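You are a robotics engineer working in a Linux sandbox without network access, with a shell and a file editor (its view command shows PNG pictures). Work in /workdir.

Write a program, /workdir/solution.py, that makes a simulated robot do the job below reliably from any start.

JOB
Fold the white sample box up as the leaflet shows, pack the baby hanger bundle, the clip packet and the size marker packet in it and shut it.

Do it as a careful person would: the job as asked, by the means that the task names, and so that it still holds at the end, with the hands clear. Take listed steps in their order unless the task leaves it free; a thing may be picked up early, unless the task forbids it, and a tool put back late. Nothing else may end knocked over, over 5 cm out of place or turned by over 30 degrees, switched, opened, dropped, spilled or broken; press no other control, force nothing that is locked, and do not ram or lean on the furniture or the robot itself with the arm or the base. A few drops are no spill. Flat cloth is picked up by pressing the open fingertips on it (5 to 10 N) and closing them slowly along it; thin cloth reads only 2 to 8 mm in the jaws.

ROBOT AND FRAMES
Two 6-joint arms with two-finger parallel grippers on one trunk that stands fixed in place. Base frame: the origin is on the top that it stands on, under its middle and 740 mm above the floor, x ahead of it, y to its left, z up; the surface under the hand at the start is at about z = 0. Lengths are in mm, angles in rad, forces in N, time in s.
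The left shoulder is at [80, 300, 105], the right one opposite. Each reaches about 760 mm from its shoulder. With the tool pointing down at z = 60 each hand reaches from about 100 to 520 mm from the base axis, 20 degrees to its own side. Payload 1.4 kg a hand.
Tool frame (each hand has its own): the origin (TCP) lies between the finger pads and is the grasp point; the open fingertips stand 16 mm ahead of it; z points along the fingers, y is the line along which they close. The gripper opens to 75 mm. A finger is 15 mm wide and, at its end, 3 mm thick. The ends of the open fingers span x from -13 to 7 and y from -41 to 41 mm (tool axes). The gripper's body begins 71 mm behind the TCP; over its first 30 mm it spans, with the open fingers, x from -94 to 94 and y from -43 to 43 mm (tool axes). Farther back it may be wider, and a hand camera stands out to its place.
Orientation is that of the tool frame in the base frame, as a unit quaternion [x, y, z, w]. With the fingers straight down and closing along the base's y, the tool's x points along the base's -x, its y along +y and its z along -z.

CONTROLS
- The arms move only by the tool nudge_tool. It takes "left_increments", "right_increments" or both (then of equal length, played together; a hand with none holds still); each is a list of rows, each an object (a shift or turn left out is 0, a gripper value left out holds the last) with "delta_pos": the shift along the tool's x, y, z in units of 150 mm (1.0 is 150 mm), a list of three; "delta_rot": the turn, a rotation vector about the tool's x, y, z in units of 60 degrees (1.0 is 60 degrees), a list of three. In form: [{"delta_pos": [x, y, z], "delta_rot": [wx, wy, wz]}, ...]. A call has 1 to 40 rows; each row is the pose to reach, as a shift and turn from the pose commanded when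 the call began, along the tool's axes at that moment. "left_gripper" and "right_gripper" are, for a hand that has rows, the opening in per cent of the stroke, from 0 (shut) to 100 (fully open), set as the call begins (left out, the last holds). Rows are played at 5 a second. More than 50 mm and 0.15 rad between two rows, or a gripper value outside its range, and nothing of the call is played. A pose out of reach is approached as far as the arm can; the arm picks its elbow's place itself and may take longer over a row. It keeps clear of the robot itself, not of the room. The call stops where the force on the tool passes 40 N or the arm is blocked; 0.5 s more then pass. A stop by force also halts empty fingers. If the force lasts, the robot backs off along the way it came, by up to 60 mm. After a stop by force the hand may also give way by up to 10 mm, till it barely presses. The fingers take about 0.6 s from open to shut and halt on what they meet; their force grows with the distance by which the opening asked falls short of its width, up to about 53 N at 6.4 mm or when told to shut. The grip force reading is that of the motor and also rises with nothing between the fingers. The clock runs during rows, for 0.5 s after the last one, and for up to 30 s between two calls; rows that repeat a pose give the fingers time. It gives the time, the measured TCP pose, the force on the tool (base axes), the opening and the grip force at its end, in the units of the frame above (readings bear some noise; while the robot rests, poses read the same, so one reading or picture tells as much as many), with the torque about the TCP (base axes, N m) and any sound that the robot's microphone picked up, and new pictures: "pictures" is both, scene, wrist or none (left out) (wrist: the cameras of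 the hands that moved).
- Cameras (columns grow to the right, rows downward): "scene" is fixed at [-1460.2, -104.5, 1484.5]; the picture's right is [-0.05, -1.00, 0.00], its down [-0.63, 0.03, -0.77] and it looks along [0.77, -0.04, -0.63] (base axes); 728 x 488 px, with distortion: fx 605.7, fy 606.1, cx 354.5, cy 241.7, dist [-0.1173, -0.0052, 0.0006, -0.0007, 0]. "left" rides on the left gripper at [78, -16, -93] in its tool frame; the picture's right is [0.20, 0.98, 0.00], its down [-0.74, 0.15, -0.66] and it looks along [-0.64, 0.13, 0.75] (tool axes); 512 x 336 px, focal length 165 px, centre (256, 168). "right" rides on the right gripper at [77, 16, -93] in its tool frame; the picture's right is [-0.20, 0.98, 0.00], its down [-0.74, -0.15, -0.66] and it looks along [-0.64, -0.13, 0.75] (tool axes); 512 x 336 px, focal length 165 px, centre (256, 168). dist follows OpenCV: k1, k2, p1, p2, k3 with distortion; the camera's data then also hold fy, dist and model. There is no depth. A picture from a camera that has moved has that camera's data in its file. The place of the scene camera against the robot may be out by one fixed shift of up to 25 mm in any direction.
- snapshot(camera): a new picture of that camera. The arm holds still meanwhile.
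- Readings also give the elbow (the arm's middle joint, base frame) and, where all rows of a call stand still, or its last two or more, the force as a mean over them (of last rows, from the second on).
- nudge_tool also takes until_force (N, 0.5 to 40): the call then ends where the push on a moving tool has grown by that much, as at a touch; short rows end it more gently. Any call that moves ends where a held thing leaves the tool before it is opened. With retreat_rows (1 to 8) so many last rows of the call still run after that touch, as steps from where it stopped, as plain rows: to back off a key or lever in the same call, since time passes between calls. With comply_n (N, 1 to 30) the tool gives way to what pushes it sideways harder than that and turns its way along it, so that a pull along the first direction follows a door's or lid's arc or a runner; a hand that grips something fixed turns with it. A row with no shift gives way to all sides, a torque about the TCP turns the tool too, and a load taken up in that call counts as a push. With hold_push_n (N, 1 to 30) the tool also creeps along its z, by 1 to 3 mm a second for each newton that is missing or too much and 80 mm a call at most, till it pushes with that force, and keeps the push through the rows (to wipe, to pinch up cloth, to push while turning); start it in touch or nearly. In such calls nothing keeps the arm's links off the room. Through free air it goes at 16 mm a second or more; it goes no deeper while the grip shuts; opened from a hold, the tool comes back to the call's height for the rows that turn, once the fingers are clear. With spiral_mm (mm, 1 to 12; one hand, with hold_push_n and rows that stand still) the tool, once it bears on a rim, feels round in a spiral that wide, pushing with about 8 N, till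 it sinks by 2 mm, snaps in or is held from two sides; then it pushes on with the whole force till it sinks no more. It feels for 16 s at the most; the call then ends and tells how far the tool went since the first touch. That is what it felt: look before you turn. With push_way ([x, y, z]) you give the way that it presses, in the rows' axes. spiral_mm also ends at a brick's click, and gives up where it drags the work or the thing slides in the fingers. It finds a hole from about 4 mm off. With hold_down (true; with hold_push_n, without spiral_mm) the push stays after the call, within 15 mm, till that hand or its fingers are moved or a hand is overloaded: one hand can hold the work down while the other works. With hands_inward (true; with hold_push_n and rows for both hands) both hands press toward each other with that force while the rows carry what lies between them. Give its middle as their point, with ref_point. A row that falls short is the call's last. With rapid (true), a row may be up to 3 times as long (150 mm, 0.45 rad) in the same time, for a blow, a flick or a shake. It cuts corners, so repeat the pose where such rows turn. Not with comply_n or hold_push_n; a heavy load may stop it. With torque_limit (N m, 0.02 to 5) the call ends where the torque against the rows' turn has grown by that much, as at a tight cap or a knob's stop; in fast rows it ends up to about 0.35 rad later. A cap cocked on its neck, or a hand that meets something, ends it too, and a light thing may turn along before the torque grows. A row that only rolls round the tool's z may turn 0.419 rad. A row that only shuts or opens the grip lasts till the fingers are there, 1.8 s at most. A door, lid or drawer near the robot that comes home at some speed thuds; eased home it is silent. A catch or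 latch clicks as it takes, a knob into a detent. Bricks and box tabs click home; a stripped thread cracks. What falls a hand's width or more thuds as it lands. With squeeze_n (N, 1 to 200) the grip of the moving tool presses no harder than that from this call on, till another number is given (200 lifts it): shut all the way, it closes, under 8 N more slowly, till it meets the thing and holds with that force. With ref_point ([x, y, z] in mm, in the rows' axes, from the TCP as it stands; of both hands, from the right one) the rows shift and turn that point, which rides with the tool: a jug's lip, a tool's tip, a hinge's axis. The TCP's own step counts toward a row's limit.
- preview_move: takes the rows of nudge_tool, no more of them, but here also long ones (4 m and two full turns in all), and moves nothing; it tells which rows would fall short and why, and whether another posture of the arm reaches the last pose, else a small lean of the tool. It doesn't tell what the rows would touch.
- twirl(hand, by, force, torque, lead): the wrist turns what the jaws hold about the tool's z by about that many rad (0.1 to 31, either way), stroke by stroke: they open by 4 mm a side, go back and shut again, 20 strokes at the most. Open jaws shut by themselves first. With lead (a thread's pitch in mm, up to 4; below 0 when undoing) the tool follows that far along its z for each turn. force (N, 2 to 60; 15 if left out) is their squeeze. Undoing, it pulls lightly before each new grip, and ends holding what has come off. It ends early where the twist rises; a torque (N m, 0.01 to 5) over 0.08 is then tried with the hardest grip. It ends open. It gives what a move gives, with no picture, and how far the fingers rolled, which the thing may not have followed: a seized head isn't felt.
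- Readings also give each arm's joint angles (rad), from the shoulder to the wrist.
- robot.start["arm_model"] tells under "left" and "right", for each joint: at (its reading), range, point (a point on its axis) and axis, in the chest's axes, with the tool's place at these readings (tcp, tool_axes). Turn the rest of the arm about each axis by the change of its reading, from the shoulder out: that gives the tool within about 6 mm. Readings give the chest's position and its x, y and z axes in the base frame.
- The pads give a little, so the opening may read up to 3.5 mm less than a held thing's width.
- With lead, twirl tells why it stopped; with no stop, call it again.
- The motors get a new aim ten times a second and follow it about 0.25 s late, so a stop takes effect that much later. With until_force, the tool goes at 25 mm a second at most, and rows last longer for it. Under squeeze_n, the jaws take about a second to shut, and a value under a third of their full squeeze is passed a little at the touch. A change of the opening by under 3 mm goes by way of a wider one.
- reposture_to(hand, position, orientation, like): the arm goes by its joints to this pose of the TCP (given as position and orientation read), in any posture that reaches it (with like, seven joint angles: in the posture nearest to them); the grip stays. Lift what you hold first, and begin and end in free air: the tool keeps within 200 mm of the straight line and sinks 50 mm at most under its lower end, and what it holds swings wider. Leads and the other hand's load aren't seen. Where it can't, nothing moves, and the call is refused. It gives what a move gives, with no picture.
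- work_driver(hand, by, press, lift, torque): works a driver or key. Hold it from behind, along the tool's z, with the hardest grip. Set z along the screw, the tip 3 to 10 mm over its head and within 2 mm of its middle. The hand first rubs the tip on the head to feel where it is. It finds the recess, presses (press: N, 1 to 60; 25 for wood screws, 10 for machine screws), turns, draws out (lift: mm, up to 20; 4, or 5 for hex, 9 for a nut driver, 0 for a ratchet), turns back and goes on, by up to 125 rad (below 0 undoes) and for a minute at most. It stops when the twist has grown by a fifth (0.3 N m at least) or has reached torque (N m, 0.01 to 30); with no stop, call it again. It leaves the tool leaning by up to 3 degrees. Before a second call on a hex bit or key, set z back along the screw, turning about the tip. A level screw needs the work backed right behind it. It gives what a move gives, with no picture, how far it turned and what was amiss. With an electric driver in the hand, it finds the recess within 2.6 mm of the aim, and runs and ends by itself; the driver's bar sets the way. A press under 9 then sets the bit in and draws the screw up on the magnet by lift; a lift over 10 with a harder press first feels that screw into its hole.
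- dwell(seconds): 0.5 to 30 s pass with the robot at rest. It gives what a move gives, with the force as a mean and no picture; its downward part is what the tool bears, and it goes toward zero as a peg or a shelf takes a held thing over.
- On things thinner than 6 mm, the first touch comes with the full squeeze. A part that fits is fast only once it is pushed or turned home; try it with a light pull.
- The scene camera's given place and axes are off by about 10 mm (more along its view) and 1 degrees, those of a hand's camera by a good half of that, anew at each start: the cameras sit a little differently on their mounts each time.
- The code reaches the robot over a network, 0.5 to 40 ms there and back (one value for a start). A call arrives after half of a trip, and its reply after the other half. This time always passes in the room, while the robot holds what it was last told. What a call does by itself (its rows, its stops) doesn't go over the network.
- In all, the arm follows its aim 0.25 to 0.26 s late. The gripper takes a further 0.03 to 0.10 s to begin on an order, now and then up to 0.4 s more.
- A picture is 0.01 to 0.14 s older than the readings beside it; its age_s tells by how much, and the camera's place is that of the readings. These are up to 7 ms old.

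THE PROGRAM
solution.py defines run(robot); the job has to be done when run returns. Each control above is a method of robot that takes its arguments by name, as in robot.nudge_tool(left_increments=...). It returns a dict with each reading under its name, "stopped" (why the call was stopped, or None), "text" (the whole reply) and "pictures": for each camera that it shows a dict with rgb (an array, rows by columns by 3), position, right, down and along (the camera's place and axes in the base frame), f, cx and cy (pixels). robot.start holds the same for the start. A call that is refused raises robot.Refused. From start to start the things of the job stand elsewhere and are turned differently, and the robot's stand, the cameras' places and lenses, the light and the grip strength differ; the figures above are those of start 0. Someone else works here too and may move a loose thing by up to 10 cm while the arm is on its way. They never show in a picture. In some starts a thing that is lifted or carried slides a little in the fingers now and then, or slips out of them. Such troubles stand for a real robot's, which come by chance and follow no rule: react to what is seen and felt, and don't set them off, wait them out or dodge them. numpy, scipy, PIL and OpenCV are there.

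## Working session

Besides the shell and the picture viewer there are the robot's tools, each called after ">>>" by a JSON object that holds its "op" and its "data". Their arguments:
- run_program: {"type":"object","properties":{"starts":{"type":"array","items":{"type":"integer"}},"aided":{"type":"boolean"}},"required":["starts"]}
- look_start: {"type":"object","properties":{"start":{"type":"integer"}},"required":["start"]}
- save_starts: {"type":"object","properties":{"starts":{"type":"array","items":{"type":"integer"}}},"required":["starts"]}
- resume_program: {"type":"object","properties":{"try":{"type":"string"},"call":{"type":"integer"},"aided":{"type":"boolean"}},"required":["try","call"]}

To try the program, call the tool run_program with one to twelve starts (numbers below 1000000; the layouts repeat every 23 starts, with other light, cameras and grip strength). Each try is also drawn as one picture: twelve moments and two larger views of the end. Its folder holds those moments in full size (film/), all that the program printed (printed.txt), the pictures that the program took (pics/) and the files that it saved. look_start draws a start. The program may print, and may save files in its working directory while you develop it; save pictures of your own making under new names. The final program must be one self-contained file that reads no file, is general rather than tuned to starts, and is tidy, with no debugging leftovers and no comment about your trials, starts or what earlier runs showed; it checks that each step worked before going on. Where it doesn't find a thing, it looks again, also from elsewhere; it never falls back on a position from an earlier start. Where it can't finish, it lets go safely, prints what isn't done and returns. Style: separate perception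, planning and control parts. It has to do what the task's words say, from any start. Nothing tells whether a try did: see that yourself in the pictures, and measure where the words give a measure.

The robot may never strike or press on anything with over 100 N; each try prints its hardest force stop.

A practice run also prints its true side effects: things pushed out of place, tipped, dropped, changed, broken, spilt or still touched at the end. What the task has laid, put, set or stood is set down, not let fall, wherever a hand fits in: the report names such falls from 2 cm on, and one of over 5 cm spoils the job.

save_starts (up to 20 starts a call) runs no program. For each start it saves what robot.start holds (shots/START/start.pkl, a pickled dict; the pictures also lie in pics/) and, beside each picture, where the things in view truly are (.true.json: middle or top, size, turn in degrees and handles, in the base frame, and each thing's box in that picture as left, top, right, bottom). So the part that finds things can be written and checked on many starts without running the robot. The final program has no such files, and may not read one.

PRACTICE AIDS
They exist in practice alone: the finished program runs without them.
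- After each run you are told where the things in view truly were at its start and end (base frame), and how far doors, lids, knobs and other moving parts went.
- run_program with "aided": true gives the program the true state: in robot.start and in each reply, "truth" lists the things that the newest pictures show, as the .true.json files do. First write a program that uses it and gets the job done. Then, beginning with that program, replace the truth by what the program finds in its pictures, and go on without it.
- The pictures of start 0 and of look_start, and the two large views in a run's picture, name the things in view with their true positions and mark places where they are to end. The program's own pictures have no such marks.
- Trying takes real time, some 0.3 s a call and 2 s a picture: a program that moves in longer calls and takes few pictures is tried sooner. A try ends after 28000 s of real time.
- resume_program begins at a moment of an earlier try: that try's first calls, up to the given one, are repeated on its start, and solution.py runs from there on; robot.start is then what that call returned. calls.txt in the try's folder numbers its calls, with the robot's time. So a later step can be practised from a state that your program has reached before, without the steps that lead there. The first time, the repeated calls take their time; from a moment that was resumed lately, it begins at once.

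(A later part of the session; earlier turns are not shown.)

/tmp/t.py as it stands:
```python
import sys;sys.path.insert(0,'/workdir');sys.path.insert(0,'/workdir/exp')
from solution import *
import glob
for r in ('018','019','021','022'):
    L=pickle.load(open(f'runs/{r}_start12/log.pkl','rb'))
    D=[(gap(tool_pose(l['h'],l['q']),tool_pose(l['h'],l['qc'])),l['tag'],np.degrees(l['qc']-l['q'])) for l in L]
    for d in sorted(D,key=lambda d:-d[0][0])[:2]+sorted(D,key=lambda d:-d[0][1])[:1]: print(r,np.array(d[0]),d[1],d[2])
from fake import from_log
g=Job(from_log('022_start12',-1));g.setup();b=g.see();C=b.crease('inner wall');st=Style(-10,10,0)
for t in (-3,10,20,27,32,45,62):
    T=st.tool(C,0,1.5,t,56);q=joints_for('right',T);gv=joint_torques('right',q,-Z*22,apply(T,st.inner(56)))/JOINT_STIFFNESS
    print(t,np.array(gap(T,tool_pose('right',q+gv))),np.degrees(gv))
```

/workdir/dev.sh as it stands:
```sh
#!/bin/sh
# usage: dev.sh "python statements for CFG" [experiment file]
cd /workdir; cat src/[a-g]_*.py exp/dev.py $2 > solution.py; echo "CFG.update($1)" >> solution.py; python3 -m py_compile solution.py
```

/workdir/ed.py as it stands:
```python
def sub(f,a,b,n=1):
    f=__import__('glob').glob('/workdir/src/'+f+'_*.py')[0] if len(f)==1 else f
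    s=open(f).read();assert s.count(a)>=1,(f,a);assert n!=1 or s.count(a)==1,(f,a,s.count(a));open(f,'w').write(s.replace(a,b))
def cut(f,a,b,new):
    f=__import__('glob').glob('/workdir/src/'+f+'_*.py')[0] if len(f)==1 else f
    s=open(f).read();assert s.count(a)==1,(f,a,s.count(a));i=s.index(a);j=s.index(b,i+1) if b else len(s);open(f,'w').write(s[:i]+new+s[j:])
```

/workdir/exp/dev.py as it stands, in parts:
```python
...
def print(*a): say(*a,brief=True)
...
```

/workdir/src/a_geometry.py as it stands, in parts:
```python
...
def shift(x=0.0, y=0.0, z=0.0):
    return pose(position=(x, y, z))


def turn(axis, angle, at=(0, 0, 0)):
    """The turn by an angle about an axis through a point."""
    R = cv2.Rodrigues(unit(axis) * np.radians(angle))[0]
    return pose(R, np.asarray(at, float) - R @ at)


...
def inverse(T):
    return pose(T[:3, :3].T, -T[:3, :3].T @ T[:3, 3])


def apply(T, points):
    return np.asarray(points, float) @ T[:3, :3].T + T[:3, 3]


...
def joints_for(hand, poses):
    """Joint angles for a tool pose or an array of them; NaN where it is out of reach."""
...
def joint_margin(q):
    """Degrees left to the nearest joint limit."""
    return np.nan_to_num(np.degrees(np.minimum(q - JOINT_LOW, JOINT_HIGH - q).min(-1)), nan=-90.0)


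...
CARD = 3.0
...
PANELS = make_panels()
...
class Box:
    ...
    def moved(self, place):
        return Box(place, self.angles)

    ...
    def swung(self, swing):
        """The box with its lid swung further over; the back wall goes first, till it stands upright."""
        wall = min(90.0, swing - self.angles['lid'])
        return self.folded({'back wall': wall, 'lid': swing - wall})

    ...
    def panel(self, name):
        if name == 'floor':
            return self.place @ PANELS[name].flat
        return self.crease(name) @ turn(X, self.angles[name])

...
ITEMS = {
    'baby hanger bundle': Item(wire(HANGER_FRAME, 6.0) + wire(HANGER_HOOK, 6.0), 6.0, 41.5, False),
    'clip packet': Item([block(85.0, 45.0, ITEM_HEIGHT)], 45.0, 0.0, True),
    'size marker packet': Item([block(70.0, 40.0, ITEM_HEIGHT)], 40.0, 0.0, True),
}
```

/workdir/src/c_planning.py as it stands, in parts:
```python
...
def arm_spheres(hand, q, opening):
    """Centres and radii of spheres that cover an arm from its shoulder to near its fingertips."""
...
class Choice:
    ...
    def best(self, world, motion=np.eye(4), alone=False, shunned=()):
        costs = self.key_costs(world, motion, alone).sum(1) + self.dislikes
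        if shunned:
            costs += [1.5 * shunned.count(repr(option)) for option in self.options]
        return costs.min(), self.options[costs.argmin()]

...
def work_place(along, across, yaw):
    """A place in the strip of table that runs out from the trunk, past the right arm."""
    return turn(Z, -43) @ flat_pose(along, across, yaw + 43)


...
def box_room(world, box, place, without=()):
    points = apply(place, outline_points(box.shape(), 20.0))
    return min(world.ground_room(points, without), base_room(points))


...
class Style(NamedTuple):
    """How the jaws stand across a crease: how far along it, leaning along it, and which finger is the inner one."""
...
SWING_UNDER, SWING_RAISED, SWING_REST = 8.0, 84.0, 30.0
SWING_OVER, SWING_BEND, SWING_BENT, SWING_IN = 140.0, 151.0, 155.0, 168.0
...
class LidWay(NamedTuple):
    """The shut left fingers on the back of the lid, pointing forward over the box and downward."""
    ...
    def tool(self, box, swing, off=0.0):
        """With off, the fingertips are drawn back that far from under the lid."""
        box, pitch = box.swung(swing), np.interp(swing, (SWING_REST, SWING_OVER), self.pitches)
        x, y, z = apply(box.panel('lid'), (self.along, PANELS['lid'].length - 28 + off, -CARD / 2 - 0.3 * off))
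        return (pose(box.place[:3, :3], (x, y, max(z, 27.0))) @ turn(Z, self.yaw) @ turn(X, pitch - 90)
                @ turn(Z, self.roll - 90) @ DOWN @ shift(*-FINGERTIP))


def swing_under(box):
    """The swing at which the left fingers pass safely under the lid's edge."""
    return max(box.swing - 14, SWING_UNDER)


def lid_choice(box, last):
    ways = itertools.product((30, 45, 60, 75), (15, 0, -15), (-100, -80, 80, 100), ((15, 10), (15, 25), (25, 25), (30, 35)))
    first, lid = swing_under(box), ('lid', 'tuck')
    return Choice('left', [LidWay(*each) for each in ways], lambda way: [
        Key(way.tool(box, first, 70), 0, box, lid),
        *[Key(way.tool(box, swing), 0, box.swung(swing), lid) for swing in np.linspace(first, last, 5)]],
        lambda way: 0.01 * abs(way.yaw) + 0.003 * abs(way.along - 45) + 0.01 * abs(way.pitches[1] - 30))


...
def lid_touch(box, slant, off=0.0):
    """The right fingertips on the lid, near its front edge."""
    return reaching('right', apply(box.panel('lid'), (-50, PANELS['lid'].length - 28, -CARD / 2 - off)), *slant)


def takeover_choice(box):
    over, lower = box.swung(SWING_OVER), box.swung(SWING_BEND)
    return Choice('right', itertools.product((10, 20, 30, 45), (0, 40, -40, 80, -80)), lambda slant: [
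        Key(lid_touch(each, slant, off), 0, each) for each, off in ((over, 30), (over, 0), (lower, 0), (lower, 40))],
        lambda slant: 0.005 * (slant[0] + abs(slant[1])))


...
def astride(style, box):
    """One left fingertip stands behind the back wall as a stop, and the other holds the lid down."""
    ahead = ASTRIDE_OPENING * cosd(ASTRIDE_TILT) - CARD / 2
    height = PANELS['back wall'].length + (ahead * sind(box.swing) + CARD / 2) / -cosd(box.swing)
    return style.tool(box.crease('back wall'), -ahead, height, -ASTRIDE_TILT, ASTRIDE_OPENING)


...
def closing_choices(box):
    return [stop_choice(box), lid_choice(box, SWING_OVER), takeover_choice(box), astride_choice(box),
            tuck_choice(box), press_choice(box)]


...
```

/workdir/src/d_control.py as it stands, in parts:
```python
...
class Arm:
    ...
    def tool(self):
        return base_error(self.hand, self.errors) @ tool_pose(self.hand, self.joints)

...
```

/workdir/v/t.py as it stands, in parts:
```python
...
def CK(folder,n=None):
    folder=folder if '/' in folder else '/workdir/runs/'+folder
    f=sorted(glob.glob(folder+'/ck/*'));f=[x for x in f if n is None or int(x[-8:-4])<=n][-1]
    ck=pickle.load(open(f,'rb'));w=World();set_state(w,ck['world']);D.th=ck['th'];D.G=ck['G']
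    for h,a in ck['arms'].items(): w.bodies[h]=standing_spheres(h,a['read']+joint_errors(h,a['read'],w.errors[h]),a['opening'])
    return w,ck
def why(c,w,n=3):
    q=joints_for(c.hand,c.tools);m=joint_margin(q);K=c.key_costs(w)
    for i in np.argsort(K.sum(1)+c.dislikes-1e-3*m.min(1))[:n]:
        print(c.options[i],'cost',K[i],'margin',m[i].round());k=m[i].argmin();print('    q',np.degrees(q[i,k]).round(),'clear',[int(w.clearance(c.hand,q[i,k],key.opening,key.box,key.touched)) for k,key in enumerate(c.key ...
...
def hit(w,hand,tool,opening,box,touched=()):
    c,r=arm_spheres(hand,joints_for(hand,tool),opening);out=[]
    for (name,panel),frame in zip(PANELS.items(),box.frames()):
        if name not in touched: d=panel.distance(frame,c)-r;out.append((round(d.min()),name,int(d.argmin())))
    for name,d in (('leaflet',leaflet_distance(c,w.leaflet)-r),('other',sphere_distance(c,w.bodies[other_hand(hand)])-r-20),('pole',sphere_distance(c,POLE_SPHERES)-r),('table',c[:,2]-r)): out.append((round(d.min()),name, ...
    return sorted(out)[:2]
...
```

```bash
cd /workdir && cat src/d_control.py; grep -n "def swung" -B8 -A8 src/a_geometry.py; grep -n "^PANELS" -B22 -A3 src/a_geometry.py | cut -c1-150
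```

```text
# ======================================================================================
# Control
# ======================================================================================

FRICTION_BAND = np.radians([0.35, 0.9, 0.95, 0.85, 0.75, 0.75])
MOST_TRIM = np.radians(1.5)
ROW_SHIFT, ROW_TURN, ROW_GIVE, ROWS_A_SECOND, ROWS_A_CALL = 45.0, 8.0, 20.0, 5, 40
WRIST_LAG = 0.085
FULL_SQUEEZE = 200


class Stopped(Failure):
    """The robot ended a move at a jolt, or because something slid out from between the fingers."""


class Rig:
    """The link to the robot: it sends rows, and keeps the readings of both arms."""

    def __init__(self, robot, world):
        self.robot, self.world, self.clicks = robot, world, 0
        self.arms = {hand: Arm(self, hand) for hand in HANDS}
        self.wait(0.5)
        self.restart()

    def take(self, reply):
        for hand, arm in self.arms.items():
            arm.update(reply)
            self.world.bodies[hand] = standing_spheres(hand, arm.joints, arm.opening)
        self.clicks += sum(line.count('click') for line in reply['text'].splitlines() if 'heard' in line)
        if reply['stopped']:
            self.restart()
        return reply

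    def restart(self):
        for arm in self.arms.values():
            arm.restart()

    def wait(self, seconds):
        self.take(self.robot.dwell(seconds=seconds))

    def view(self, camera):
        """A picture, taken once the soft arm has come to rest."""
        self.wait(0.5)
        picture = self.robot.snapshot(camera=camera)['pictures'][camera]
        if camera not in HANDS:
            return View(picture, self.world.screens())
        arm = self.arms[camera]
        return View(picture, self.world.screens(camera), camera, arm.read, arm.opening)

    def nudge(self, rows, **options):
        """Play commanded poses, a list for each hand that moves."""
        for hand, poses in rows.items():
            steps = inverse(self.arms[hand].command) @ np.array(poses)
            turns = np.degrees(rotation_vector(steps[:, :3, :3])) / 60
            options[f'{hand}_increments'] = [{'delta_pos': (step[:3, 3] / 150).tolist(), 'delta_rot': turned.tolist()}
                                             for step, turned in zip(steps, turns)]
        try:
            reply = self.robot.nudge_tool(**options)
        except self.robot.Refused as refusal:
            raise Failure(f'a move was refused: {refusal}')
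        for hand, poses in rows.items():
            self.arms[hand].command = poses[-1]
        return self.take(reply)

    def send(self, rows, **options):
        """Play any number of rows. A stop is a Failure, and so is a row that falls short, as it ends the call."""
        count = max(map(len, rows.values()))
        rows = {hand: poses + poses[-1:] * (count - len(poses)) for hand, poses in rows.items()}
        for first in range(0, count, ROWS_A_CALL):
            reply = self.nudge({hand: poses[first:first + ROWS_A_CALL] for hand, poses in rows.items()}, **options)
            if reply['stopped']:
                raise Stopped(f'a move was {reply["stopped"]}')
            if 'short by' in reply['text']:
                self.recover_commands(rows)
                raise Failure('a move fell short')

    def recover_commands(self, hands):
        """After a row that fell short the commanded pose is unknown; any stop makes it the measured one."""
        for way in (-1, 1, -1, 1):
            if self.nudge({hand: [self.arms[hand].command @ shift(z=12 * way)] for hand in hands}, until_force=0.5)['stopped']:
                break
        self.restart()


class Arm:
    """One arm, commanded in true poses: the errors of its readings, its friction and its give are made up for."""

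    def __init__(self, rig, hand):
        self.rig, self.hand, self.trim = rig, hand, np.zeros(6)
        self.read = self.opening = self.force = self.moment = None
        self.goal = self.lead = self.give = self.command = None

    def update(self, reply):
        hand = self.hand
        rotation = Rotation.from_quat(reply[f'{hand}_orientation']).as_matrix()
        self.read = joints_for(hand, pose(rotation, reply[f'{hand}_position']))
        self.opening = reply[f'{hand}_grip_width']
        self.force, self.moment = np.array(reply[f'{hand}_ft_force']), np.array(reply[f'{hand}_moment'])

    def restart(self):
        """Take it that the arm is commanded to where it stands."""
        self.goal, self.lead, self.give = self.joints, np.zeros(6), np.zeros(6)
        self.command = tool_pose(self.hand, self.read)

    @property
    def errors(self):
        return self.rig.world.errors[self.hand]

    @property
    def joints(self):
        return self.read + joint_errors(self.hand, self.read, self.errors)

    @property
    def tool(self):
        return base_error(self.hand, self.errors) @ tool_pose(self.hand, self.joints)

    @property
    def aim(self):
        return base_error(self.hand, self.errors) @ tool_pose(self.hand, self.goal)

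    @property
    def pushing(self):
        return self.give.any()

    def postures(self, poses):
        postures = joints_for(self.hand, inverse(base_error(self.hand, self.errors)) @ np.asarray(poses))
        if np.isnan(postures).any():
            raise Failure(f'the {self.hand} hand cannot reach where it is needed')
        return postures

    def line(self, poses, speed=120.0, spin=35.0):
        """Joint angles, one set a row, along straight lines through the poses; the sluggish wrist is sent ahead."""
        rows, last = [], self.aim
        for target in np.reshape(poses, (-1, 4, 4)):
            distance, angle = gap(last, target)
            count = max(1, int(np.ceil(ROWS_A_SECOND * max(distance / speed, angle / spin) - 1e-6)))
            rows += [between(last, target, (k + 1) / count) for k in range(count)]
            last = target
        path = self.postures(rows)
        path[:-1, 3:] += WRIST_LAG * ROWS_A_SECOND * np.diff(path[:, 3:], axis=0)
        return path

    def commands(self, path, push=None):
        """Commanded poses for a joint path. Push, a force and the point of the tool that exerts it, changes by steps."""
        rows, path = [], list(path)
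        while path:
            q = path.pop(0)
            wanted = np.zeros(6) if push is None else joint_give(self.hand, q, *push)
            change = gap(*tool_pose(self.hand, q + np.array([self.give, wanted])))[0]
            self.give = wanted if change <= ROW_GIVE else self.give + (wanted - self.give) * ROW_GIVE / change
            if change > ROW_GIVE and not path:
                path = [q]
            self.goal, self.lead = q, np.clip(self.lead + 3 * (q - self.goal), -FRICTION_BAND, FRICTION_BAND)
            reading = q - joint_errors(self.hand, q, self.errors) + self.trim + self.lead + self.give
            target = tool_pose(self.hand, np.clip(reading, JOINT_LOW + 0.015, JOINT_HIGH - 0.015))
            last = rows[-1] if rows else self.command
            distance, angle = gap(last, target)
            count = int(max(distance / ROW_SHIFT, angle / ROW_TURN)) + 1
            rows += [between(last, target, (i + 1) / count) for i in range(count)]
        return rows

    def play(self, path, opening=None, squeeze=None, push=None, hold=0):
        """Run along a joint path and stand for hold more rows; the jaws move as it begins."""
        rows, options = self.commands(path, push), {}
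        if opening is not None:
            options[f'{self.hand}_gripper'] = float(np.clip(100 * opening / STROKE, 0, 100))
        if options or squeeze:
            options['squeeze_n'] = squeeze or FULL_SQUEEZE
        self.rig.send({self.hand: rows + rows[-1:] * hold}, **options)

    def move(self, poses, speed=120.0, spin=35.0, **options):
        self.play(self.line(poses, speed, spin), **options)

    def stay(self, **options):
        self.play([self.goal], **options)

    def travel(self, goal, opening=None, load=()):
        """Go through free air to a pose or a posture, and note for the next moves how far off the arm comes to rest."""
        goal = self.postures(goal) if goal.ndim == 2 else goal
        for _ in range(2):
            widest = max(self.opening, opening or 0)
            self.play(free_path(self.rig.world, self.hand, self.goal, goal, widest, load), opening, hold=1)
            if gap(self.tool, self.aim)[0] < 22:
                break
            self.rig.recover_commands([self.hand])
        else:
            raise Failure(f'the {self.hand} hand does not get to where it is sent')
        self.trim = np.clip(self.trim + 0.7 * (self.goal - self.joints), -MOST_TRIM, MOST_TRIM)

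    def land(self, target, way):
        """Set the fingertips down gently. They stay where they first touch, so a miss along a way is made good in the air."""
        offset = np.zeros(3)
        for attempt in range(3):
            if attempt:
                self.move([shift(z=12) @ self.aim, shift(*offset + 9 * Z) @ target], speed=60)
            self.move([shift(*offset + height * Z) @ target for height in (5, 1, -3)], speed=40)
            miss = (apply(self.tool, FINGERTIP) - apply(target, FINGERTIP)) @ way
            if abs(miss) < 2.2:
                break
            offset -= 0.8 * miss * way

    def lacking(self, target, point, ways):
        """The added force, along some ways, that should bring a point of the tool to where a pose has it."""
        ways, miss = np.array(ways), apply(target, point) - apply(self.tool, point)
        return ways.T @ np.linalg.solve(ways @ compliance(self.hand, self.joints, point) @ ways.T, ways @ miss)

    def follow(self, target, force, limit, point=FINGERTIP, ways=(X, Y, Z), **options):
        """Move to a pose against a load. Gives the force that would have made the point of the tool arrive."""
        self.move(target, push=(force, point), **options)
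        force = force + self.lacking(target, point, ways)
        return force * min(1.0, limit / max(np.linalg.norm(force), 1e-6))
324-        """How far the lid has turned in all, from lying flat behind the box (0) to shut (180)."""
325-        return self.angles['back wall'] + self.angles['lid']
326-
327-    @property
328-    def locked(self):
329-        """Whether the inner wall is rolled over, so that it holds the front wall, its ears and the sides."""
330-        return self.angles['front wall'] > 78 and sum(self.angles[name] for name in FRONT) > 250
331-
332:    def swung(self, swing):
333-        """The box with its lid swung further over; the back wall goes first, till it stands upright."""
334-        wall = min(90.0, swing - self.angles['lid'])
335-        return self.folded({'back wall': wall, 'lid': swing - wall})
336-
337-    def crease(self, name):
338-        """The crease frame that a panel would have if it were not folded."""
339-        return self.panel(PANELS[name].parent) @ STEPS[name]
340-
269-def make_panels():
270-    panels = {
271-        'floor': Panel(None, (0, 0), (0, 1), symmetric([(111.5, -91.5), (111.5, 91.5)])),
272-        'front wall': Panel('floor', (0, -91.5), (0, -1), symmetric([(111.8, -91.5), (111.8, -149.7)])),
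273-        'wall top': Panel('front wall', (0, -149.7), (0, -1), symmetric([(109.2, -149.7), (109.2, -156.5)])),
274-        'inner wall': Panel('wall top', (0, -156.5), (0, -1), symmetric([(109.2, -156.5), (106.3, -212.8)])),
275-        'back wall': Panel('floor', (0, 91.5), (0, 1), symmetric([(111.5, 91.5), (111.5, 149.6)])),
276-        'lid': Panel('back wall', (0, 149.6), (0, 1), symmetric([(107.3, 149.6), (107.3, 323.0)])),
277-        'tuck': Panel('lid', (0, 323.0), (0, 1), symmetric([(102.5, 323.0), (90.8, 373.1)])),
278-    }
279-    side = [(111.5, -88.2), (169.9, -88.2), (169.9, 88.2), (111.5, 88.2)]
280-    ear = [(114.3, 88.2), (168.0, 88.2), (168.0, 128.3), (158.0, 148.4), (114.3, 148.4)]
281-    wing = [(107.1, 155.9), (121.2, 159.5), (135.8, 173.5), (157.4, 211.2), (157.4, 297.1), (107.1, 317.0)]
282-    for name, s in (('left', -1), ('right', 1)):
283-        panels[f'{name} side'] = Panel('floor', (s * 111.5, 0), (s, 0), [(s * x, y) for x, y in side])
284-        panels[f'{name} lid wing'] = Panel('lid', (s * 107.1, 254.0), (s, 0), [(s * x, y) for x, y in wing])
285-        for end, e in (('front', -1), ('back', 1)):
286-            panels[f'{name} {end} ear'] = Panel(f'{name} side', (s * 141.0, e * 88.2), (0, e),
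287-                                                [(s * x, e * y) for x, y in ear])
288-    return panels
289-
290-
291:PANELS = make_panels()
292-CREASES = [name for name in PANELS if name != 'floor']
293-STEPS = {name: inverse(PANELS[p.parent].flat) @ p.flat for name, p in PANELS.items() if p.parent}
294-SIDES = ('left side', 'right side')
```

```bash
cd /workdir
sed -n 1,215p src/c_planning.py | grep -v "^$" | sed -n '1,400p' | awk '/^def free_path|^def segment|^class World|^class Key|^class Choice|^def clearance|^def posture_cost|^def /{p=($0 ~ /World|Key|Choice|clearance|posture_cost|key_cost/)} p' ; grep -n "^def \|^class " src/c_planning.py | head -32 | tr '\n' ' ' | cut -c1-1500; cat v/h.py
```

```text
def self_clearance(hand, q):
    """How far an arm stays outside the zones that the robot keeps free round its upper arm, its base and the trunk."""
    points, _, tool = chain(hand, q)
    marks = np.array([(*CAMERA_SPHERE[hand][:3], 72, 92), (-94, 0, -88, 124, 135), (0, 0, -88, 104, 115),
                      (0, 40, 0, 80, 92), (0, -40, 0, 80, 92)], float)
    places = marks[:, :3] @ np.swapaxes(tool[..., :3, :3], -1, -2) + tool[..., None, :3, 3]
    to_arm = segment_distance(places, points[..., None, 1, :], points[..., None, 2, :]) - marks[:, 3]
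    to_base = segment_distance(places, ARM_BASE[hand] - 150 * Z, ARM_BASE[hand]) - marks[:, 4]
    to_trunk = segment_distance(np.zeros(2), points[..., 2:4, :2], points[..., 3:5, :2]).min(-1) - 108
    wrist = points[..., 4, :] - ARM_BASE[hand]
    ahead = wrist[..., 0] * np.cos(q[..., 0]) + wrist[..., 1] * np.sin(q[..., 0]) - 60
    return np.min([to_arm.min(-1), to_base.min(-1), to_trunk, ahead, 3 * (156 - np.degrees(q[..., 2]))], 0)
class World:
    """What is known of the things on the table and of the arms."""
    def __init__(self):
        self.box = self.leaflet = None
        self.items = {}
        self.errors = dict.fromkeys(HANDS, USUAL_ERRORS)
        self.bodies = {}
    def distance(self, hand, points, box, touched=(), alone=False):
        """How far points of an arm are from the table, the leaflet, the box and the rest of the robot; if alone,
        only the shoulder of the other arm counts."""
        other = other_hand(hand)
        body = np.r_[ARM_BASE[other] + 45 * Z, SHOULDER_RADIUS] if alone else self.bodies[other] + ARM_MARGIN
        robot = np.vstack([POLE_SPHERES, base_spheres(other), body])
        return np.min([points[..., 2], sphere_distance(points, robot), leaflet_distance(points, self.leaflet),
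                       box_distance(points, box, touched)], 0)
    def clearance(self, hand, q, opening, box, touched=(), alone=False):
        centres, radii = arm_spheres(hand, q, opening)
        return (self.distance(hand, centres, box, touched, alone) - radii).min(-1)
    def room(self, hand, q, opening, load=()):
        """The clearance for travel, which also counts the fingertips and the points of a load (tool axes)."""
        tool = tool_pose(hand, q)
        points = np.array([FINGERTIP + (0, side * (opening / 2 + 1.5), 0) for side in (-1, 0, 1)] + list(load))
        points = points @ np.swapaxes(tool[..., :3, :3], -1, -2) + tool[..., None, :3, 3]
        tips = np.minimum(self.distance(hand, points, self.box) - 5, points[..., 2] - ITEM_HEIGHT).min(-1)
        if len(load):
            own = np.concatenate([segment_distance(points, *np.moveaxis(chain(hand, q)[0][..., None, 1:3, :], -2, 0)),
                                  sphere_distance(points, base_spheres(hand)) + 40], -1)
            tips = np.minimum(tips, own.min(-1) - 40)
        return np.min([tips, self.clearance(hand, q, opening, self.box), self_clearance(hand, q)], 0)
    def with_arm(self, hand, tool, margin):
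        """The world as it will be with a shut hand at a pose, and its arm grown by a margin."""
        world = copy.copy(self)
        world.bodies = self.bodies | {hand: standing_spheres(hand, joints_for(hand, tool), 0) + (0, 0, 0, margin)}
        return world
    def screens(self, hand=None, body=None):
        """Spheres round the parts of the robot that may stand in a picture; a hand's camera knows its own gripper."""
        bodies = self.bodies | ({hand: (self.bodies[hand] if body is None else body)[-10:]} if hand else {})
        return np.vstack([POLE_SPHERES, *map(base_spheres, HANDS), *bodies.values()])
    def item_points(self, name, place=None):
        return apply(self.items[name] if place is None else place, outline_points(ITEMS[name].shape))
    def ground_room(self, points, without=()):
        """How far points (in rows) stay from the leaflet, the trunk and the things on the table."""
        room = np.minimum(leaflet_distance(points, self.leaflet), sphere_distance(points, POLE_SPHERES[:2]))
        for name in set(self.items) - set(without):
            room = np.minimum(room, sphere_distance(points, np.insert(self.item_points(name), 3, 4.0, 1)))
        return room.min(-1)
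22:def arm_spheres(hand, q, opening): 41:def segment_distance(points, start, end): 47:def self_clearance(hand, q): 61:def base_spheres(hand): 65:def standing_spheres(hand, q, opening): 71:def sphere_distance(points, spheres): 77:def leaflet_distance(points, leaflet): 86:def box_distance(points, box, touched=()): 94:class World: 150:def joint_line(hand, postures, shift_a_row=36.0, turn_a_row=7.0): 161:def find_path(room, start, goal, wanted): 210:def free_path(world, hand, start, goal, opening, load=()): 222:def pan_posture(hand, bearing): 227:def rest_posture(hand): 231:def aimed_postures(view, focus, distances, freedom, seed): 244:def view_postures(world, view, focus, start, distances, count): 260:def steep_view(world, view, focus, start): 267:def travel_cost(postures, start): 271:def view_gains(world, view, unknowns, postures): 278:def view_costs(postures, start, taken, travel_weight): 283:def best_view(information, gains, measures, costs): 289:def tip_measures(view, postures, box): 306:class Key(NamedTuple): 315:class Choice: 358:def work_place(along, across, yaw): 363:def base_room(points): 368:def box_room(world, box, place, without=()): 373:def lifting_cost(world, box, name): 379:def choose_place(world, box, wanted, actions, without=()): 399:def box_route(world, box, goal, without=()): 426:class Style(NamedTuple): 458:def styles(name, leans=LEANS): 
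import os;os.chdir('/workdir/v');import sys;sys.path.insert(0,'/workdir/v');sys.path.insert(0,'/workdir')
from solution import *
import solution as S;print=S._print
def CK(folder,n=None):
    folder=folder if '/' in folder else '/workdir/runs/'+folder
    f=sorted(glob.glob(folder+'/ck/*'));f=[x for x in f if n is None or int(x[-8:-4])<=n][-1]
    ck=pickle.load(open(f,'rb'));w=World();set_state(w,ck['world']);D.th=ck['th'];D.G=ck['G']
    for h,a in ck['arms'].items(): w.bodies[h]=standing_spheres(h,a['read']+joint_errors(h,a['read'],w.errors[h]),a['opening'])
    return w,ck
def why(c,w,n=3):
    q=joints_for(c.hand,c.tools);m=joint_margin(q);K=c.key_costs(w)
    for i in np.argsort(K.sum(1)+c.dislikes-1e-3*m.min(1))[:n]:
        print(c.options[i],'cost',K[i],'margin',m[i].round());k=m[i].argmin();print('    q',np.degrees(q[i,k]).round(),'clear',[int(w.clearance(c.hand,q[i,k],key.opening,key.box,key.touched)) for k,key in enumerate(c.keys) if m[i,k]>-80],'own',self_clearance(c.hand,q[i]).round())
def overlay(v,w,boxes,scale=2,names=None):
    im=cv2.resize(v.rgb[...,::-1].copy(),None,fx=scale,fy=scale,interpolation=cv2.INTER_CUBIC);C=v.camera(w.errors)
    for b,col in zip(boxes,((0,0,255),(0,255,0),(255,0,0))):
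        e=Edges(v,C,b.frames(),w.leaflet)
        for p,o in zip(e.pixels,e.outline): cv2.circle(im,tuple(((p+.5)*scale).astype(int)),2 if o else 1,col,-1)
    cv2.putText(im,str(v.n),(5,20),0,.7,(0,255,255),2);return im
def sheet(ims,name='/workdir/v/o.png',cols=2):
    ims=ims+[np.zeros_like(ims[0])]*(-len(ims)%cols);cv2.imwrite(name,np.vstack([np.hstack(ims[i:i+cols]) for i in range(0,len(ims),cols)]))
def hit(w,hand,tool,opening,box,touched=()):
    c,r=arm_spheres(hand,joints_for(hand,tool),opening);out=[]
    for (name,panel),frame in zip(PANELS.items(),box.frames()):
        if name not in touched: d=panel.distance(frame,c)-r;out.append((round(d.min()),name,int(d.argmin())))
    for name,d in (('leaflet',leaflet_distance(c,w.leaflet)-r),('other',sphere_distance(c,w.bodies[other_hand(hand)])-r-20),('pole',sphere_distance(c,POLE_SPHERES)-r),('table',c[:,2]-r)): out.append((round(d.min()),name,int(d.argmin())))
    return sorted(out)[:2]
```

```bash
cd /workdir && sed -n 5,40p src/c_planning.py; sed -n 208,221p src/c_planning.py; sed -n 304,398p src/c_planning.py
```

```text
# ======================================================================================

# Spheres (x, y, z, radius) round the gripper and round one finger, in tool axes.
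BODY_SPHERES = np.array([(x, y, -88, 19) for x in (-76, -45, -14) for y in (-25, 25)]
                        + [(x, y, -77, 7) for x in (-88, -66, -44, -22, 0) for y in (-37, 37)]
                        + [(-45, 0, -115, 35), (-45, 0, -145, 35), (30, 0, -108, 20), (58, 0, -104, 20)], float)
CAMERA_SPHERE = {'left': (80, -16, -100, 24), 'right': (80, 16, -100, 24)}
FINGER_SPHERES = np.array([(2, 3, -15, 4), (-16, 3, -15, 4), (-34, 3, -15, 4), (-2, 8, -40, 8), (-28, 8, -40, 8),
                           (-54, 8, -40, 8), (-5, 12, -60, 12), (-38, 12, -60, 12), (-72, 12, -60, 12)], float)
POLE_SPHERES = np.array([(0, 0, 10, 55), (0, 0, 60, 40)] + [(-0.3 * z, 0, z, 32) for z in range(100, 600, 40)], float)
BASE_RADIUS, SHOULDER_RADIUS = 42.0, 95.0
ARM_MARGIN = np.array([0, 0, 0, 20.0])
JOINT_LEVERS = np.array([400.0, 380.0, 330.0, 200.0, 160.0, 90.0])
# The middle four joints of postures with the hand drawn in: low, half up and high.
DRAWN_IN = np.radians([(-8, 110, 78, 0), (-25, 100, 80, 0), (-35, 85, 75, 0)])


def arm_spheres(hand, q, opening):
    """Centres and radii of spheres that cover an arm from its shoulder to near its fingertips."""
    points, axes, tool = chain(hand, q)
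    fingers = FINGER_SPHERES + (0, opening / 2, 0, 0)
    on_tool = np.vstack([fingers, fingers * (1, -1, 1, 1), BODY_SPHERES, CAMERA_SPHERE[hand]])
    centres = [on_tool[:, :3] @ np.swapaxes(tool[..., :3, :3], -1, -2) + tool[..., None, :3, 3]]
    radii = [on_tool[:, 3]]
    shoulder, elbow, pitch, wrist = (points[..., k, None, :] for k in range(1, 5))
    forearm = elbow + 0.057 * (pitch - elbow) - 0.231 * np.cross(axes[..., 2, None, :], pitch - elbow)
    motor = wrist + 66 * axes[..., 4, None, :]
    for start, end, shares, radius in ((wrist, motor, (0, 0.5, 1), 38), (motor, pitch, (0.5, 1), 38),
                                       (pitch, forearm, (0.2, 0.4, 0.6, 0.8, 1), 34),
                                       (elbow, shoulder, (0, 0.2, 0.4, 0.6, 0.8), 38)):
        shares = np.array(shares, float)[:, None]
        centres.append(start * (1 - shares) + end * shares)
        radii.append(np.full(len(shares), radius))
    return np.concatenate(centres, -2), np.concatenate(radii)




def free_path(world, hand, start, goal, opening, load=()):
    for wanted in (18.0, 6.0):
        path = find_path(lambda q: world.room(hand, q, opening, load), start, goal, wanted)
        if path:
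            return joint_line(hand, path)
    raise Failure(f'no free path for the {hand} arm')


# ======================================================================================
# Planning: where to look from
# ======================================================================================



class Key(NamedTuple):
    """A pose that an action passes, the box at that time, the panels it may touch and its push (force, point)."""
    tool: np.ndarray
    opening: float
    box: Box
    touched: tuple = ()
    push: tuple = (np.zeros(3), FINGERTIP)


class Choice:
    """The options for one action of a hand; keys(option) gives the poses that it passes."""

    def __init__(self, hand, options, keys, dislike=lambda option: 0.0):
        self.hand, self.options = hand, list(options)
        table = [keys(option) for option in self.options]
        self.keys = table[0]
        self.tools = np.array([[key.tool for key in row] for row in table])
        self.pushes = np.array([[key.push for key in row] for row in table])
        self.dislikes = np.array([dislike(option) for option in self.options])

    def key_costs(self, world, motion=np.eye(4), alone=False):
        """For each option and key: a cost for being near to joint limits and to obstacles, with all moved."""
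        postures = joints_for(self.hand, inverse(base_error(self.hand, world.errors[self.hand])) @ motion @ self.tools)
        costs = np.where(joint_margin(postures) < -3, 1000.0, 0.0)
        for k, key in enumerate(self.keys):
            open_options = np.flatnonzero(costs[:, :k + 1].max(1) < 1000)
            q, (forces, points) = postures[open_options, k], np.moveaxis(self.pushes[open_options, k], 1, 0)
            commands = (q - joint_errors(self.hand, q, world.errors[self.hand])
                        + joint_give(self.hand, q, forces @ motion[:3, :3].T, points))
            clearance = world.clearance(self.hand, q, key.opening, key.box.moved(motion @ key.box.place), key.touched, alone)
            own = self_clearance(self.hand, np.array([commands, q])).min(0)
            shares = np.array([(joint_margin(commands) - 1) / 12, clearance / 16, own / 20])
            costs[open_options, k] = (np.maximum(0, 1 - shares) ** 2 + 4 * (shares < 0)).sum(0)
        return costs

    def best(self, world, motion=np.eye(4), alone=False, shunned=()):
        costs = self.key_costs(world, motion, alone).sum(1) + self.dislikes
        if shunned:
            costs += [1.5 * shunned.count(repr(option)) for option in self.options]
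        return costs.min(), self.options[costs.argmin()]

    def leaving_room(self, world, action, margin):
        """Each option's dislike grows by what an action of the other hand costs once this one stands at its last pose."""
        costs = self.key_costs(world, alone=True).sum(1) + self.dislikes
        added, least = np.full(len(costs), 500.0), action.best(world, alone=True)[0]
        for index in np.argsort(costs)[:16]:
            if costs[index] + least < min((costs + added).min() - 0.2, 1000):
                added[index] = action.best(world.with_arm(self.hand, self.tools[index, -1], margin))[0]
        self.dislikes = self.dislikes + np.minimum(added, 500.0)
        return self


def work_place(along, across, yaw):
    """A place in the strip of table that runs out from the trunk, past the right arm."""
    return turn(Z, -43) @ flat_pose(along, across, yaw + 43)


def base_room(points):
    """How far the raised ones among some points of the box stay from the right arm's base."""
    return np.min(sphere_distance(points, base_spheres('right')), where=points[:, 2] > 12, initial=1e3)


def box_room(world, box, place, without=()):
    points = apply(place, outline_points(box.shape(), 20.0))
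    return min(world.ground_room(points, without), base_room(points))


def lifting_cost(world, box, name):
    """How hard it is to lift a side where the box lies."""
    swept = np.vstack([apply(box.place, outline_points(box.folded({name: angle}).shape())) for angle in (20, 45, 70, 100, 130)])
    return stroke_choice(box, name).best(world)[0] + max(0.0, 20 - base_room(swept))


def choose_place(world, box, wanted, actions, without=()):
    """Where the box should lie for some actions: where it lies if that will do, else near the wanted place."""
    choices = actions(box.moved(wanted))

    def cost(place):
        motion, room = place @ inverse(wanted), box_room(world, box, place, without)
        return sum(choice.best(world, motion, alone=True)[0] for choice in choices) + max(0.0, 25 - room) / 5

    steps = [shift(x=20), shift(x=-20), shift(y=25), shift(y=-25), turn(Z, 7), turn(Z, -7)]
    best, least = wanted, cost(wanted)
    for _ in range(6):
        if least < 1.0:
            break
        costs = [cost(best @ step) + 0.3 for step in steps]
        if min(costs) >= least:
            break
        best, least = best @ steps[np.argmin(costs)], min(costs) - 0.3
    return box.place if cost(box.place) < least + 1.0 else best
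```

```bash
cd /workdir && cat v/h.py - > v/t.py <<'E'
w,ck=CK('071_start40',912);b0=w.box
def pair(tl,ol,tr,orr):
    c,r=arm_spheres('left',joints_for('left',tl),ol);c2,r2=arm_spheres('right',joints_for('right',tr),orr)
    d=np.linalg.norm(c[:,None]-c2[None],axis=-1)-r[:,None]-r2[None]
    return int(np.nan_to_num(d.min(),nan=-99))
for pl in ((420,-20,33),(445,-20,20),(420,-10,18)):
    b=b0.moved(work_place(*pl));over,bend=b.swung(134),b.swung(151);bk=b.place[:3,1]
    print(pl)
    for sl in ((10,0),(20,0),(30,0),(45,0),(20,-40),(30,-40),(45,-40),(20,40),(30,40),(45,40),(30,80),(45,80)):
        m=[int(joint_margin(joints_for('right',t))) for t in (lid_touch(over,sl,30),lid_touch(over,sl),lid_touch(bend,sl,40))]
        a=astride(Style(10,0,0),bend)
        print(' ',sl,m,'astr',[pair(t,58,lid_touch(bend,sl,o),0) for t,o in ((shift(*20*bk+25*Z)@a,0),(a,0),(a,40))],'ways',[pair(LidWay(*x,(25,25)).tool(b,134),0,lid_touch(over,sl,30),0) for x in ((45,0,100),(75,-15,80),(75,0,90),(75,15,-80))])
E
OPENBLAS_NUM_THREADS=1 python3 v/t.py
```

```text
(420, -20, 33)
  (10, 0) [1, 6, 6] astr [44, 38, 54] ways [14, 74, 36, 12]
  (20, 0) [8, 14, 14] astr [34, 25, 41] ways [8, 74, 35, 15]
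  (30, 0) [16, 21, 22] astr [33, 17, 29] ways [7, 75, 36, 16]
  (45, 0) [26, 32, 33] astr [45, 23, 19] ways [8, 76, 38, 15]
  (20, -40) [8, 14, 14] astr [14, 10, 31] ways [19, 67, 42, 10]
  (30, -40) [15, 21, 22] astr [0, -10, 12] ways [15, 70, 40, 23]
  (45, -40) [25, 32, 33] astr [-1, -30, -15] ways [12, 76, 41, 32]
  (20, 40) [8, 14, 14] astr [69, 54, 31] ways [4, 53, 24, -11]
  (30, 40) [15, 21, 22] astr [60, 47, 26] ways [0, 51, 21, -20]
  (45, 40) [25, 32, 33] astr [47, 34, 26] ways [-3, 50, 17, -14]
  (30, 80) [14, 20, 21] astr [27, 32, 30] ways [-24, 35, 0, -21]
  (45, 80) [23, 30, 31] astr [21, 8, 13] ways [-21, 38, 4, -15]
(445, -20, 20)
  (10, 0) [2, 7, 7] astr [61, 54, 70] ways [16, 76, 40, 9]
  (20, 0) [10, 15, 15] astr [56, 46, 59] ways [15, 79, 41, 11]
  (30, 0) [18, 23, 23] astr [57, 43, 51] ways [16, 82, 43, 14]
  (45, 0) [29, 35, 35] astr [68, 49, 45] ways [20, 87, 49, 25]
  (20, -40) [10, 15, 15] astr [16, 11, 34] ways [22, 83, 44, 29]
  (30, -40) [17, 23, 23] astr [7, -3, 19] ways [20, 86, 47, 36]
  (45, -40) [29, 34, 35] astr [12, -9, 1] ways [23, 91, 52, 38]
  (20, 40) [10, 15, 15] astr [64, 57, 38] ways [6, 52, 21, -12]
  (30, 40) [17, 23, 23] astr [57, 58, 43] ways [4, 55, 20, -9]
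  (45, 40) [29, 34, 35] astr [51, 42, 44] ways [-2, 61, 22, 4]
  (30, 80) [17, 22, 22] astr [35, 23, 32] ways [-15, 46, 9, -8]
  (45, 80) [27, 33, 34] astr [20, 3, 9] ways [-12, 52, 16, 3]
(420, -10, 18)
  (10, 0) [1, 6, 6] astr [74, 66, 77] ways [19, 72, 41, 7]
  (20, 0) [9, 14, 14] astr [72, 61, 73] ways [20, 81, 44, 7]
  (30, 0) [16, 21, 21] astr [75, 60, 67] ways [22, 86, 48, 13]
  (45, 0) [27, 32, 32] astr [74, 56, 56] ways [27, 93, 53, 27]
  (20, -40) [8, 13, 13] astr [24, 18, 40] ways [23, 86, 47, 32]
  (30, -40) [16, 21, 21] astr [20, 9, 29] ways [25, 92, 52, 39]
  (45, -40) [26, 31, 32] astr [27, 8, 18] ways [32, 97, 60, 42]
  (20, 40) [8, 13, 13] astr [60, 59, 44] ways [6, 53, 18, -9]
  (30, 40) [16, 21, 21] astr [57, 62, 53] ways [1, 58, 21, 0]
  (45, 40) [26, 31, 32] astr [54, 45, 50] ways [1, 67, 28, 18]
  (30, 80) [14, 19, 20] astr [33, 18, 30] ways [-10, 54, 16, -3]
  (45, 80) [24, 29, 30] astr [24, 4, 12] ways [-2, 63, 26, 16]
```

```bash
cd /workdir && python3 - <<'E'
from ed import *
sub('c','''        """With off, the fingertips are drawn back that far from under the lid."""
        box, pitch = box.swung(swing), np.interp(swing, (SWING_REST, SWING_OVER), self.pitches)
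        x, y, z = apply(box.panel('lid'), (self.along, PANELS['lid'].length - 28 + off, -CARD / 2 - 0.3 * off))''','''        """With off, the fingertips are drawn back that far from under the lid."""
        box, pitch = box.swung(swing), np.interp(swing, (SWING_REST, SWING_OVER), self.pitches)
        radius = PANELS['lid'].length - 28 + off * (swing < 45)
        x, y, z = apply(box.panel('lid'), (self.along, radius, -CARD / 2 - 0.3 * off))''')
sub('c','''    return max(box.swing - 14, SWING_UNDER)''','''    return max(0.85 * box.swing - 10, SWING_UNDER)''')
sub('c','''def lid_choice(box, last):
    ways = itertools.product((30, 45, 60, 75), (15, 0, -15), (-100, -80, 80, 100), ((15, 10), (15, 25), (25, 25), (30, 35)))
''','''def lid_choice(box, last):
    """Where the right hand is to take the lid over, the left one keeps to the far side, with its camera turned away."""
    sides = ((60, 75), (-15, -30), (80, 100)) if last > SWING_RAISED else ((30, 45, 60, 75), (15, 0, -15), (-100, -80, 80, 100))
    ways = itertools.product(*sides, ((15, 10), (15, 25), (25, 25), (30, 35)))
''')
sub('c','''itertools.product((10, 20, 30, 45), (0, 40, -40, 80, -80)), lambda slant''','''itertools.product((20, 30, 45), (0, 20)), lambda slant''')
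E
./dev.sh "last=12"; cat v/h.py - > v/t.py <<'E'
w,ck=CK('071_start40',912);b0=w.box
print(b0.swing)
for yaw in (10,17,24):
  for u in (400,430,460):
    for v in (-35,-10,15):
        b=b0.moved(work_place(u,v,yaw))
        print(u,v,yaw,[round(c.best(w,alone=True)[0],1) for c in closing_choices(b)],int(box_room(w,b,b.place,ITEMS)))
E
OPENBLAS_NUM_THREADS=1 python3 v/t.py
```

```text
29.14228383336666
400 -35 10 [np.float64(0.2), np.float64(51.4), np.float64(0.3), np.float64(0.0), np.float64(0.2), np.float64(0.0)] -15
400 -10 10 [np.float64(0.2), np.float64(69.9), np.float64(0.1), np.float64(0.2), np.float64(0.2), np.float64(0.0)] -32
400 15 10 [np.float64(0.2), np.float64(84.9), np.float64(0.1), np.float64(0.3), np.float64(0.2), np.float64(0.0)] -51
430 -35 10 [np.float64(0.3), np.float64(88.9), np.float64(0.1), np.float64(0.0), np.float64(0.2), np.float64(0.0)] -26
430 -10 10 [np.float64(0.2), np.float64(104.5), np.float64(0.1), np.float64(0.2), np.float64(0.2), np.float64(0.0)] -42
430 15 10 [np.float64(0.2), np.float64(121.9), np.float64(0.1), np.float64(0.3), np.float64(0.2), np.float64(0.0)] -58
460 -35 10 [np.float64(0.4), np.float64(1098.6), np.float64(0.1), np.float64(0.0), np.float64(0.2), np.float64(0.0)] -34
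460 -10 10 [np.float64(0.4), np.float64(1108.9), np.float64(0.1), np.float64(0.2), np.float64(0.2), np.float64(0.0)] -52
460 15 10 [np.float64(0.3), np.float64(1109.2), np.float64(0.1), np.float64(0.3), np.float64(0.2), np.float64(0.0)] -69
400 -35 17 [np.float64(0.3), np.float64(22.6), np.float64(0.2), np.float64(0.0), np.float64(0.2), np.float64(0.0)] 4
400 -10 17 [np.float64(0.2), np.float64(39.5), np.float64(0.1), np.float64(0.0), np.float64(0.2), np.float64(0.0)] -14
400 15 17 [np.float64(0.2), np.float64(58.1), np.float64(0.1), np.float64(0.2), np.float64(0.2), np.float64(0.0)] -32
430 -35 17 [np.float64(0.4), np.float64(56.1), np.float64(0.1), np.float64(0.0), np.float64(0.2), np.float64(0.0)] -4
430 -10 17 [np.float64(0.4), np.float64(64.9), np.float64(0.1), np.float64(0.0), np.float64(0.2), np.float64(0.0)] -21
430 15 17 [np.float64(0.4), np.float64(83.4), np.float64(0.1), np.float64(0.2), np.float64(0.2), np.float64(0.0)] -41
460 -35 17 [np.float64(0.4), np.float64(81.1), np.float64(0.1), np.float64(0.0), np.float64(0.3), np.float64(0.0)] -10
460 -10 17 [np.float64(0.4), np.float64(98.0), np.float64(0.1), np.float64(0.2), np.float64(0.2), np.float64(0.0)] -29
460 15 17 [np.float64(0.4), np.float64(127.4), np.float64(0.1), np.float64(0.2), np.float64(0.2), np.float64(0.0)] -47
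400 -35 24 [np.float64(0.4), np.float64(16.0), np.float64(0.1), np.float64(0.0), np.float64(0.3), np.float64(0.0)] 27
400 -10 24 [np.float64(0.4), np.float64(20.1), np.float64(0.1), np.float64(0.0), np.float64(0.2), np.float64(0.0)] 5
400 15 24 [np.float64(0.4), np.float64(38.4), np.float64(0.1), np.float64(0.2), np.float64(0.2), np.float64(0.0)] -16
430 -35 24 [np.float64(0.4), np.float64(21.3), np.float64(0.1), np.float64(0.0), np.float64(0.3), np.float64(0.0)] 22
430 -10 24 [np.float64(0.4), np.float64(30.9), np.float64(0.1), np.float64(0.0), np.float64(0.2), np.float64(0.0)] 0
430 15 24 [np.float64(0.4), np.float64(50.7), np.float64(0.1), np.float64(0.2), np.float64(0.2), np.float64(0.0)] -20
460 -35 24 [np.float64(0.5), np.float64(45.4), np.float64(0.1), np.float64(0.0), np.float64(0.5), np.float64(0.0)] 17
460 -10 24 [np.float64(0.4), np.float64(68.3), np.float64(0.1), np.float64(0.0), np.float64(0.3), np.float64(0.0)] -5
460 15 24 [np.float64(0.4), np.float64(92.4), np.float64(0.1), np.float64(0.2), np.float64(0.2), np.float64(0.0)] -26
```

```bash
cd /workdir && cat v/h.py - > v/t.py <<'E'
np.set_printoptions(precision=1,suppress=True,linewidth=200)
W=inverse(turn(Z,-43))
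for s,n in ((23,880),(29,915),(30,860),(32,894),(35,889),(36,866),(38,1003),(40,912),(44,967),(45,903)):
    w,ck=CK(f'071_start{s}',n);L=w.leaflet
    print(s,type(L).__name__, (W@L)[:3,3] if getattr(L,'shape',0)==(4,4) else L, np.degrees(np.arctan2(*(W@L)[1::-1,0])).round() if getattr(L,'shape',0)==(4,4) else '', 'in box',apply(inverse(work_place(430,-20,20)),L[:3,3]))
w,ck=CK('071_start40',912);b=w.box.moved(work_place(400,-35,24))
why(lid_choice(b,SWING_OVER),w,2)
for off,sw in ((70,15),(0,15),(0,46),(0,77),(0,108)): print(hit(w,'left',LidWay(60,-15,80,(30,35)).tool(b,sw,off),0,b.swung(sw),('lid','tuck')))
E
OPENBLAS_NUM_THREADS=1 python3 v/t.py; sed -n 77,85p src/c_planning.py
```

```text
23 ndarray [522.4 228.8   0. ] -6.0 in box [263.6  30.7   0. ]
29 ndarray [410.6 255.2   0. ] -1.0 in box [236.4 142.3   0. ]
30 ndarray [388.4 203.9   0. ] -6.0 in box [180.6 138.7   0. ]
32 ndarray [390.3 319.8   0. ] -3.0 in box [284.7 189.6   0. ]
35 ndarray [517.4 295.1   0. ] 9.0 in box [320.5  65.2   0. ]
36 ndarray [451.5 272.    0. ] 13.0 in box [269.9 113.4   0. ]
38 ndarray [511.7 315.1   0. ] -2.0 in box [335.7  79.4   0. ]
40 ndarray [456.7 228.9   0. ] -5.0 in box [233.9  89.2   0. ]
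44 ndarray [434.9 299.2   0. ] -3.0 in box [286.6 140.6   0. ]
45 ndarray [468.8 248.8   0. ] 2.0 in box [257.1  87.5   0. ]
LidWay(along=75, yaw=-15, roll=100, pitches=(30, 35)) cost [7.4 1.  0.7 6.5 0.1 0.4] margin [ 8. 18. 39. 36. 34. 29.]
    q [-27. -24. 167.  -8. -44. -65.] clear [45, -2, 2, 8, 20, 7] own [-33.  -3.  68. 130. 119. 113.]
LidWay(along=75, yaw=-15, roll=80, pitches=(25, 25)) cost [8.7 1.2 0.7 6.4 0.1 0. ] margin [ 6. 16. 38. 52. 51. 42.]
    q [-27. -24. 169. -17. -47. -50.] clear [47, -2, 0, 9, 19, 10] own [-40.  -9.  59. 132. 120. 115.]
[(58, 'table', 33), (66, 'right lid wing', 11)]
[(6, 'right lid wing', 2), (60, 'table', 33)]
[(8, 'right lid wing', 2), (38, 'leaflet', 8)]
[(13, 'right lid wing', 11), (28, 'leaflet', 25)]
[(22, 'right lid wing', 11), (49, 'other', 9)]
def leaflet_distance(points, leaflet):
    if leaflet is None:
        return np.full(points.shape[:-1], 1e3)
    x, y, z = np.moveaxis((points - leaflet[:3, 3]) @ leaflet[:3, :3], -1, 0)
    face = z * sind(LEAFLET_LEAN) - (y + LEAFLET_DEPTH / 2) * cosd(LEAFLET_LEAN)
    return beyond(np.stack([np.abs(x) - LEAFLET_WIDTH / 2, np.maximum(face, y - LEAFLET_DEPTH / 2),
                            z - LEAFLET_HEIGHT], -1))
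```

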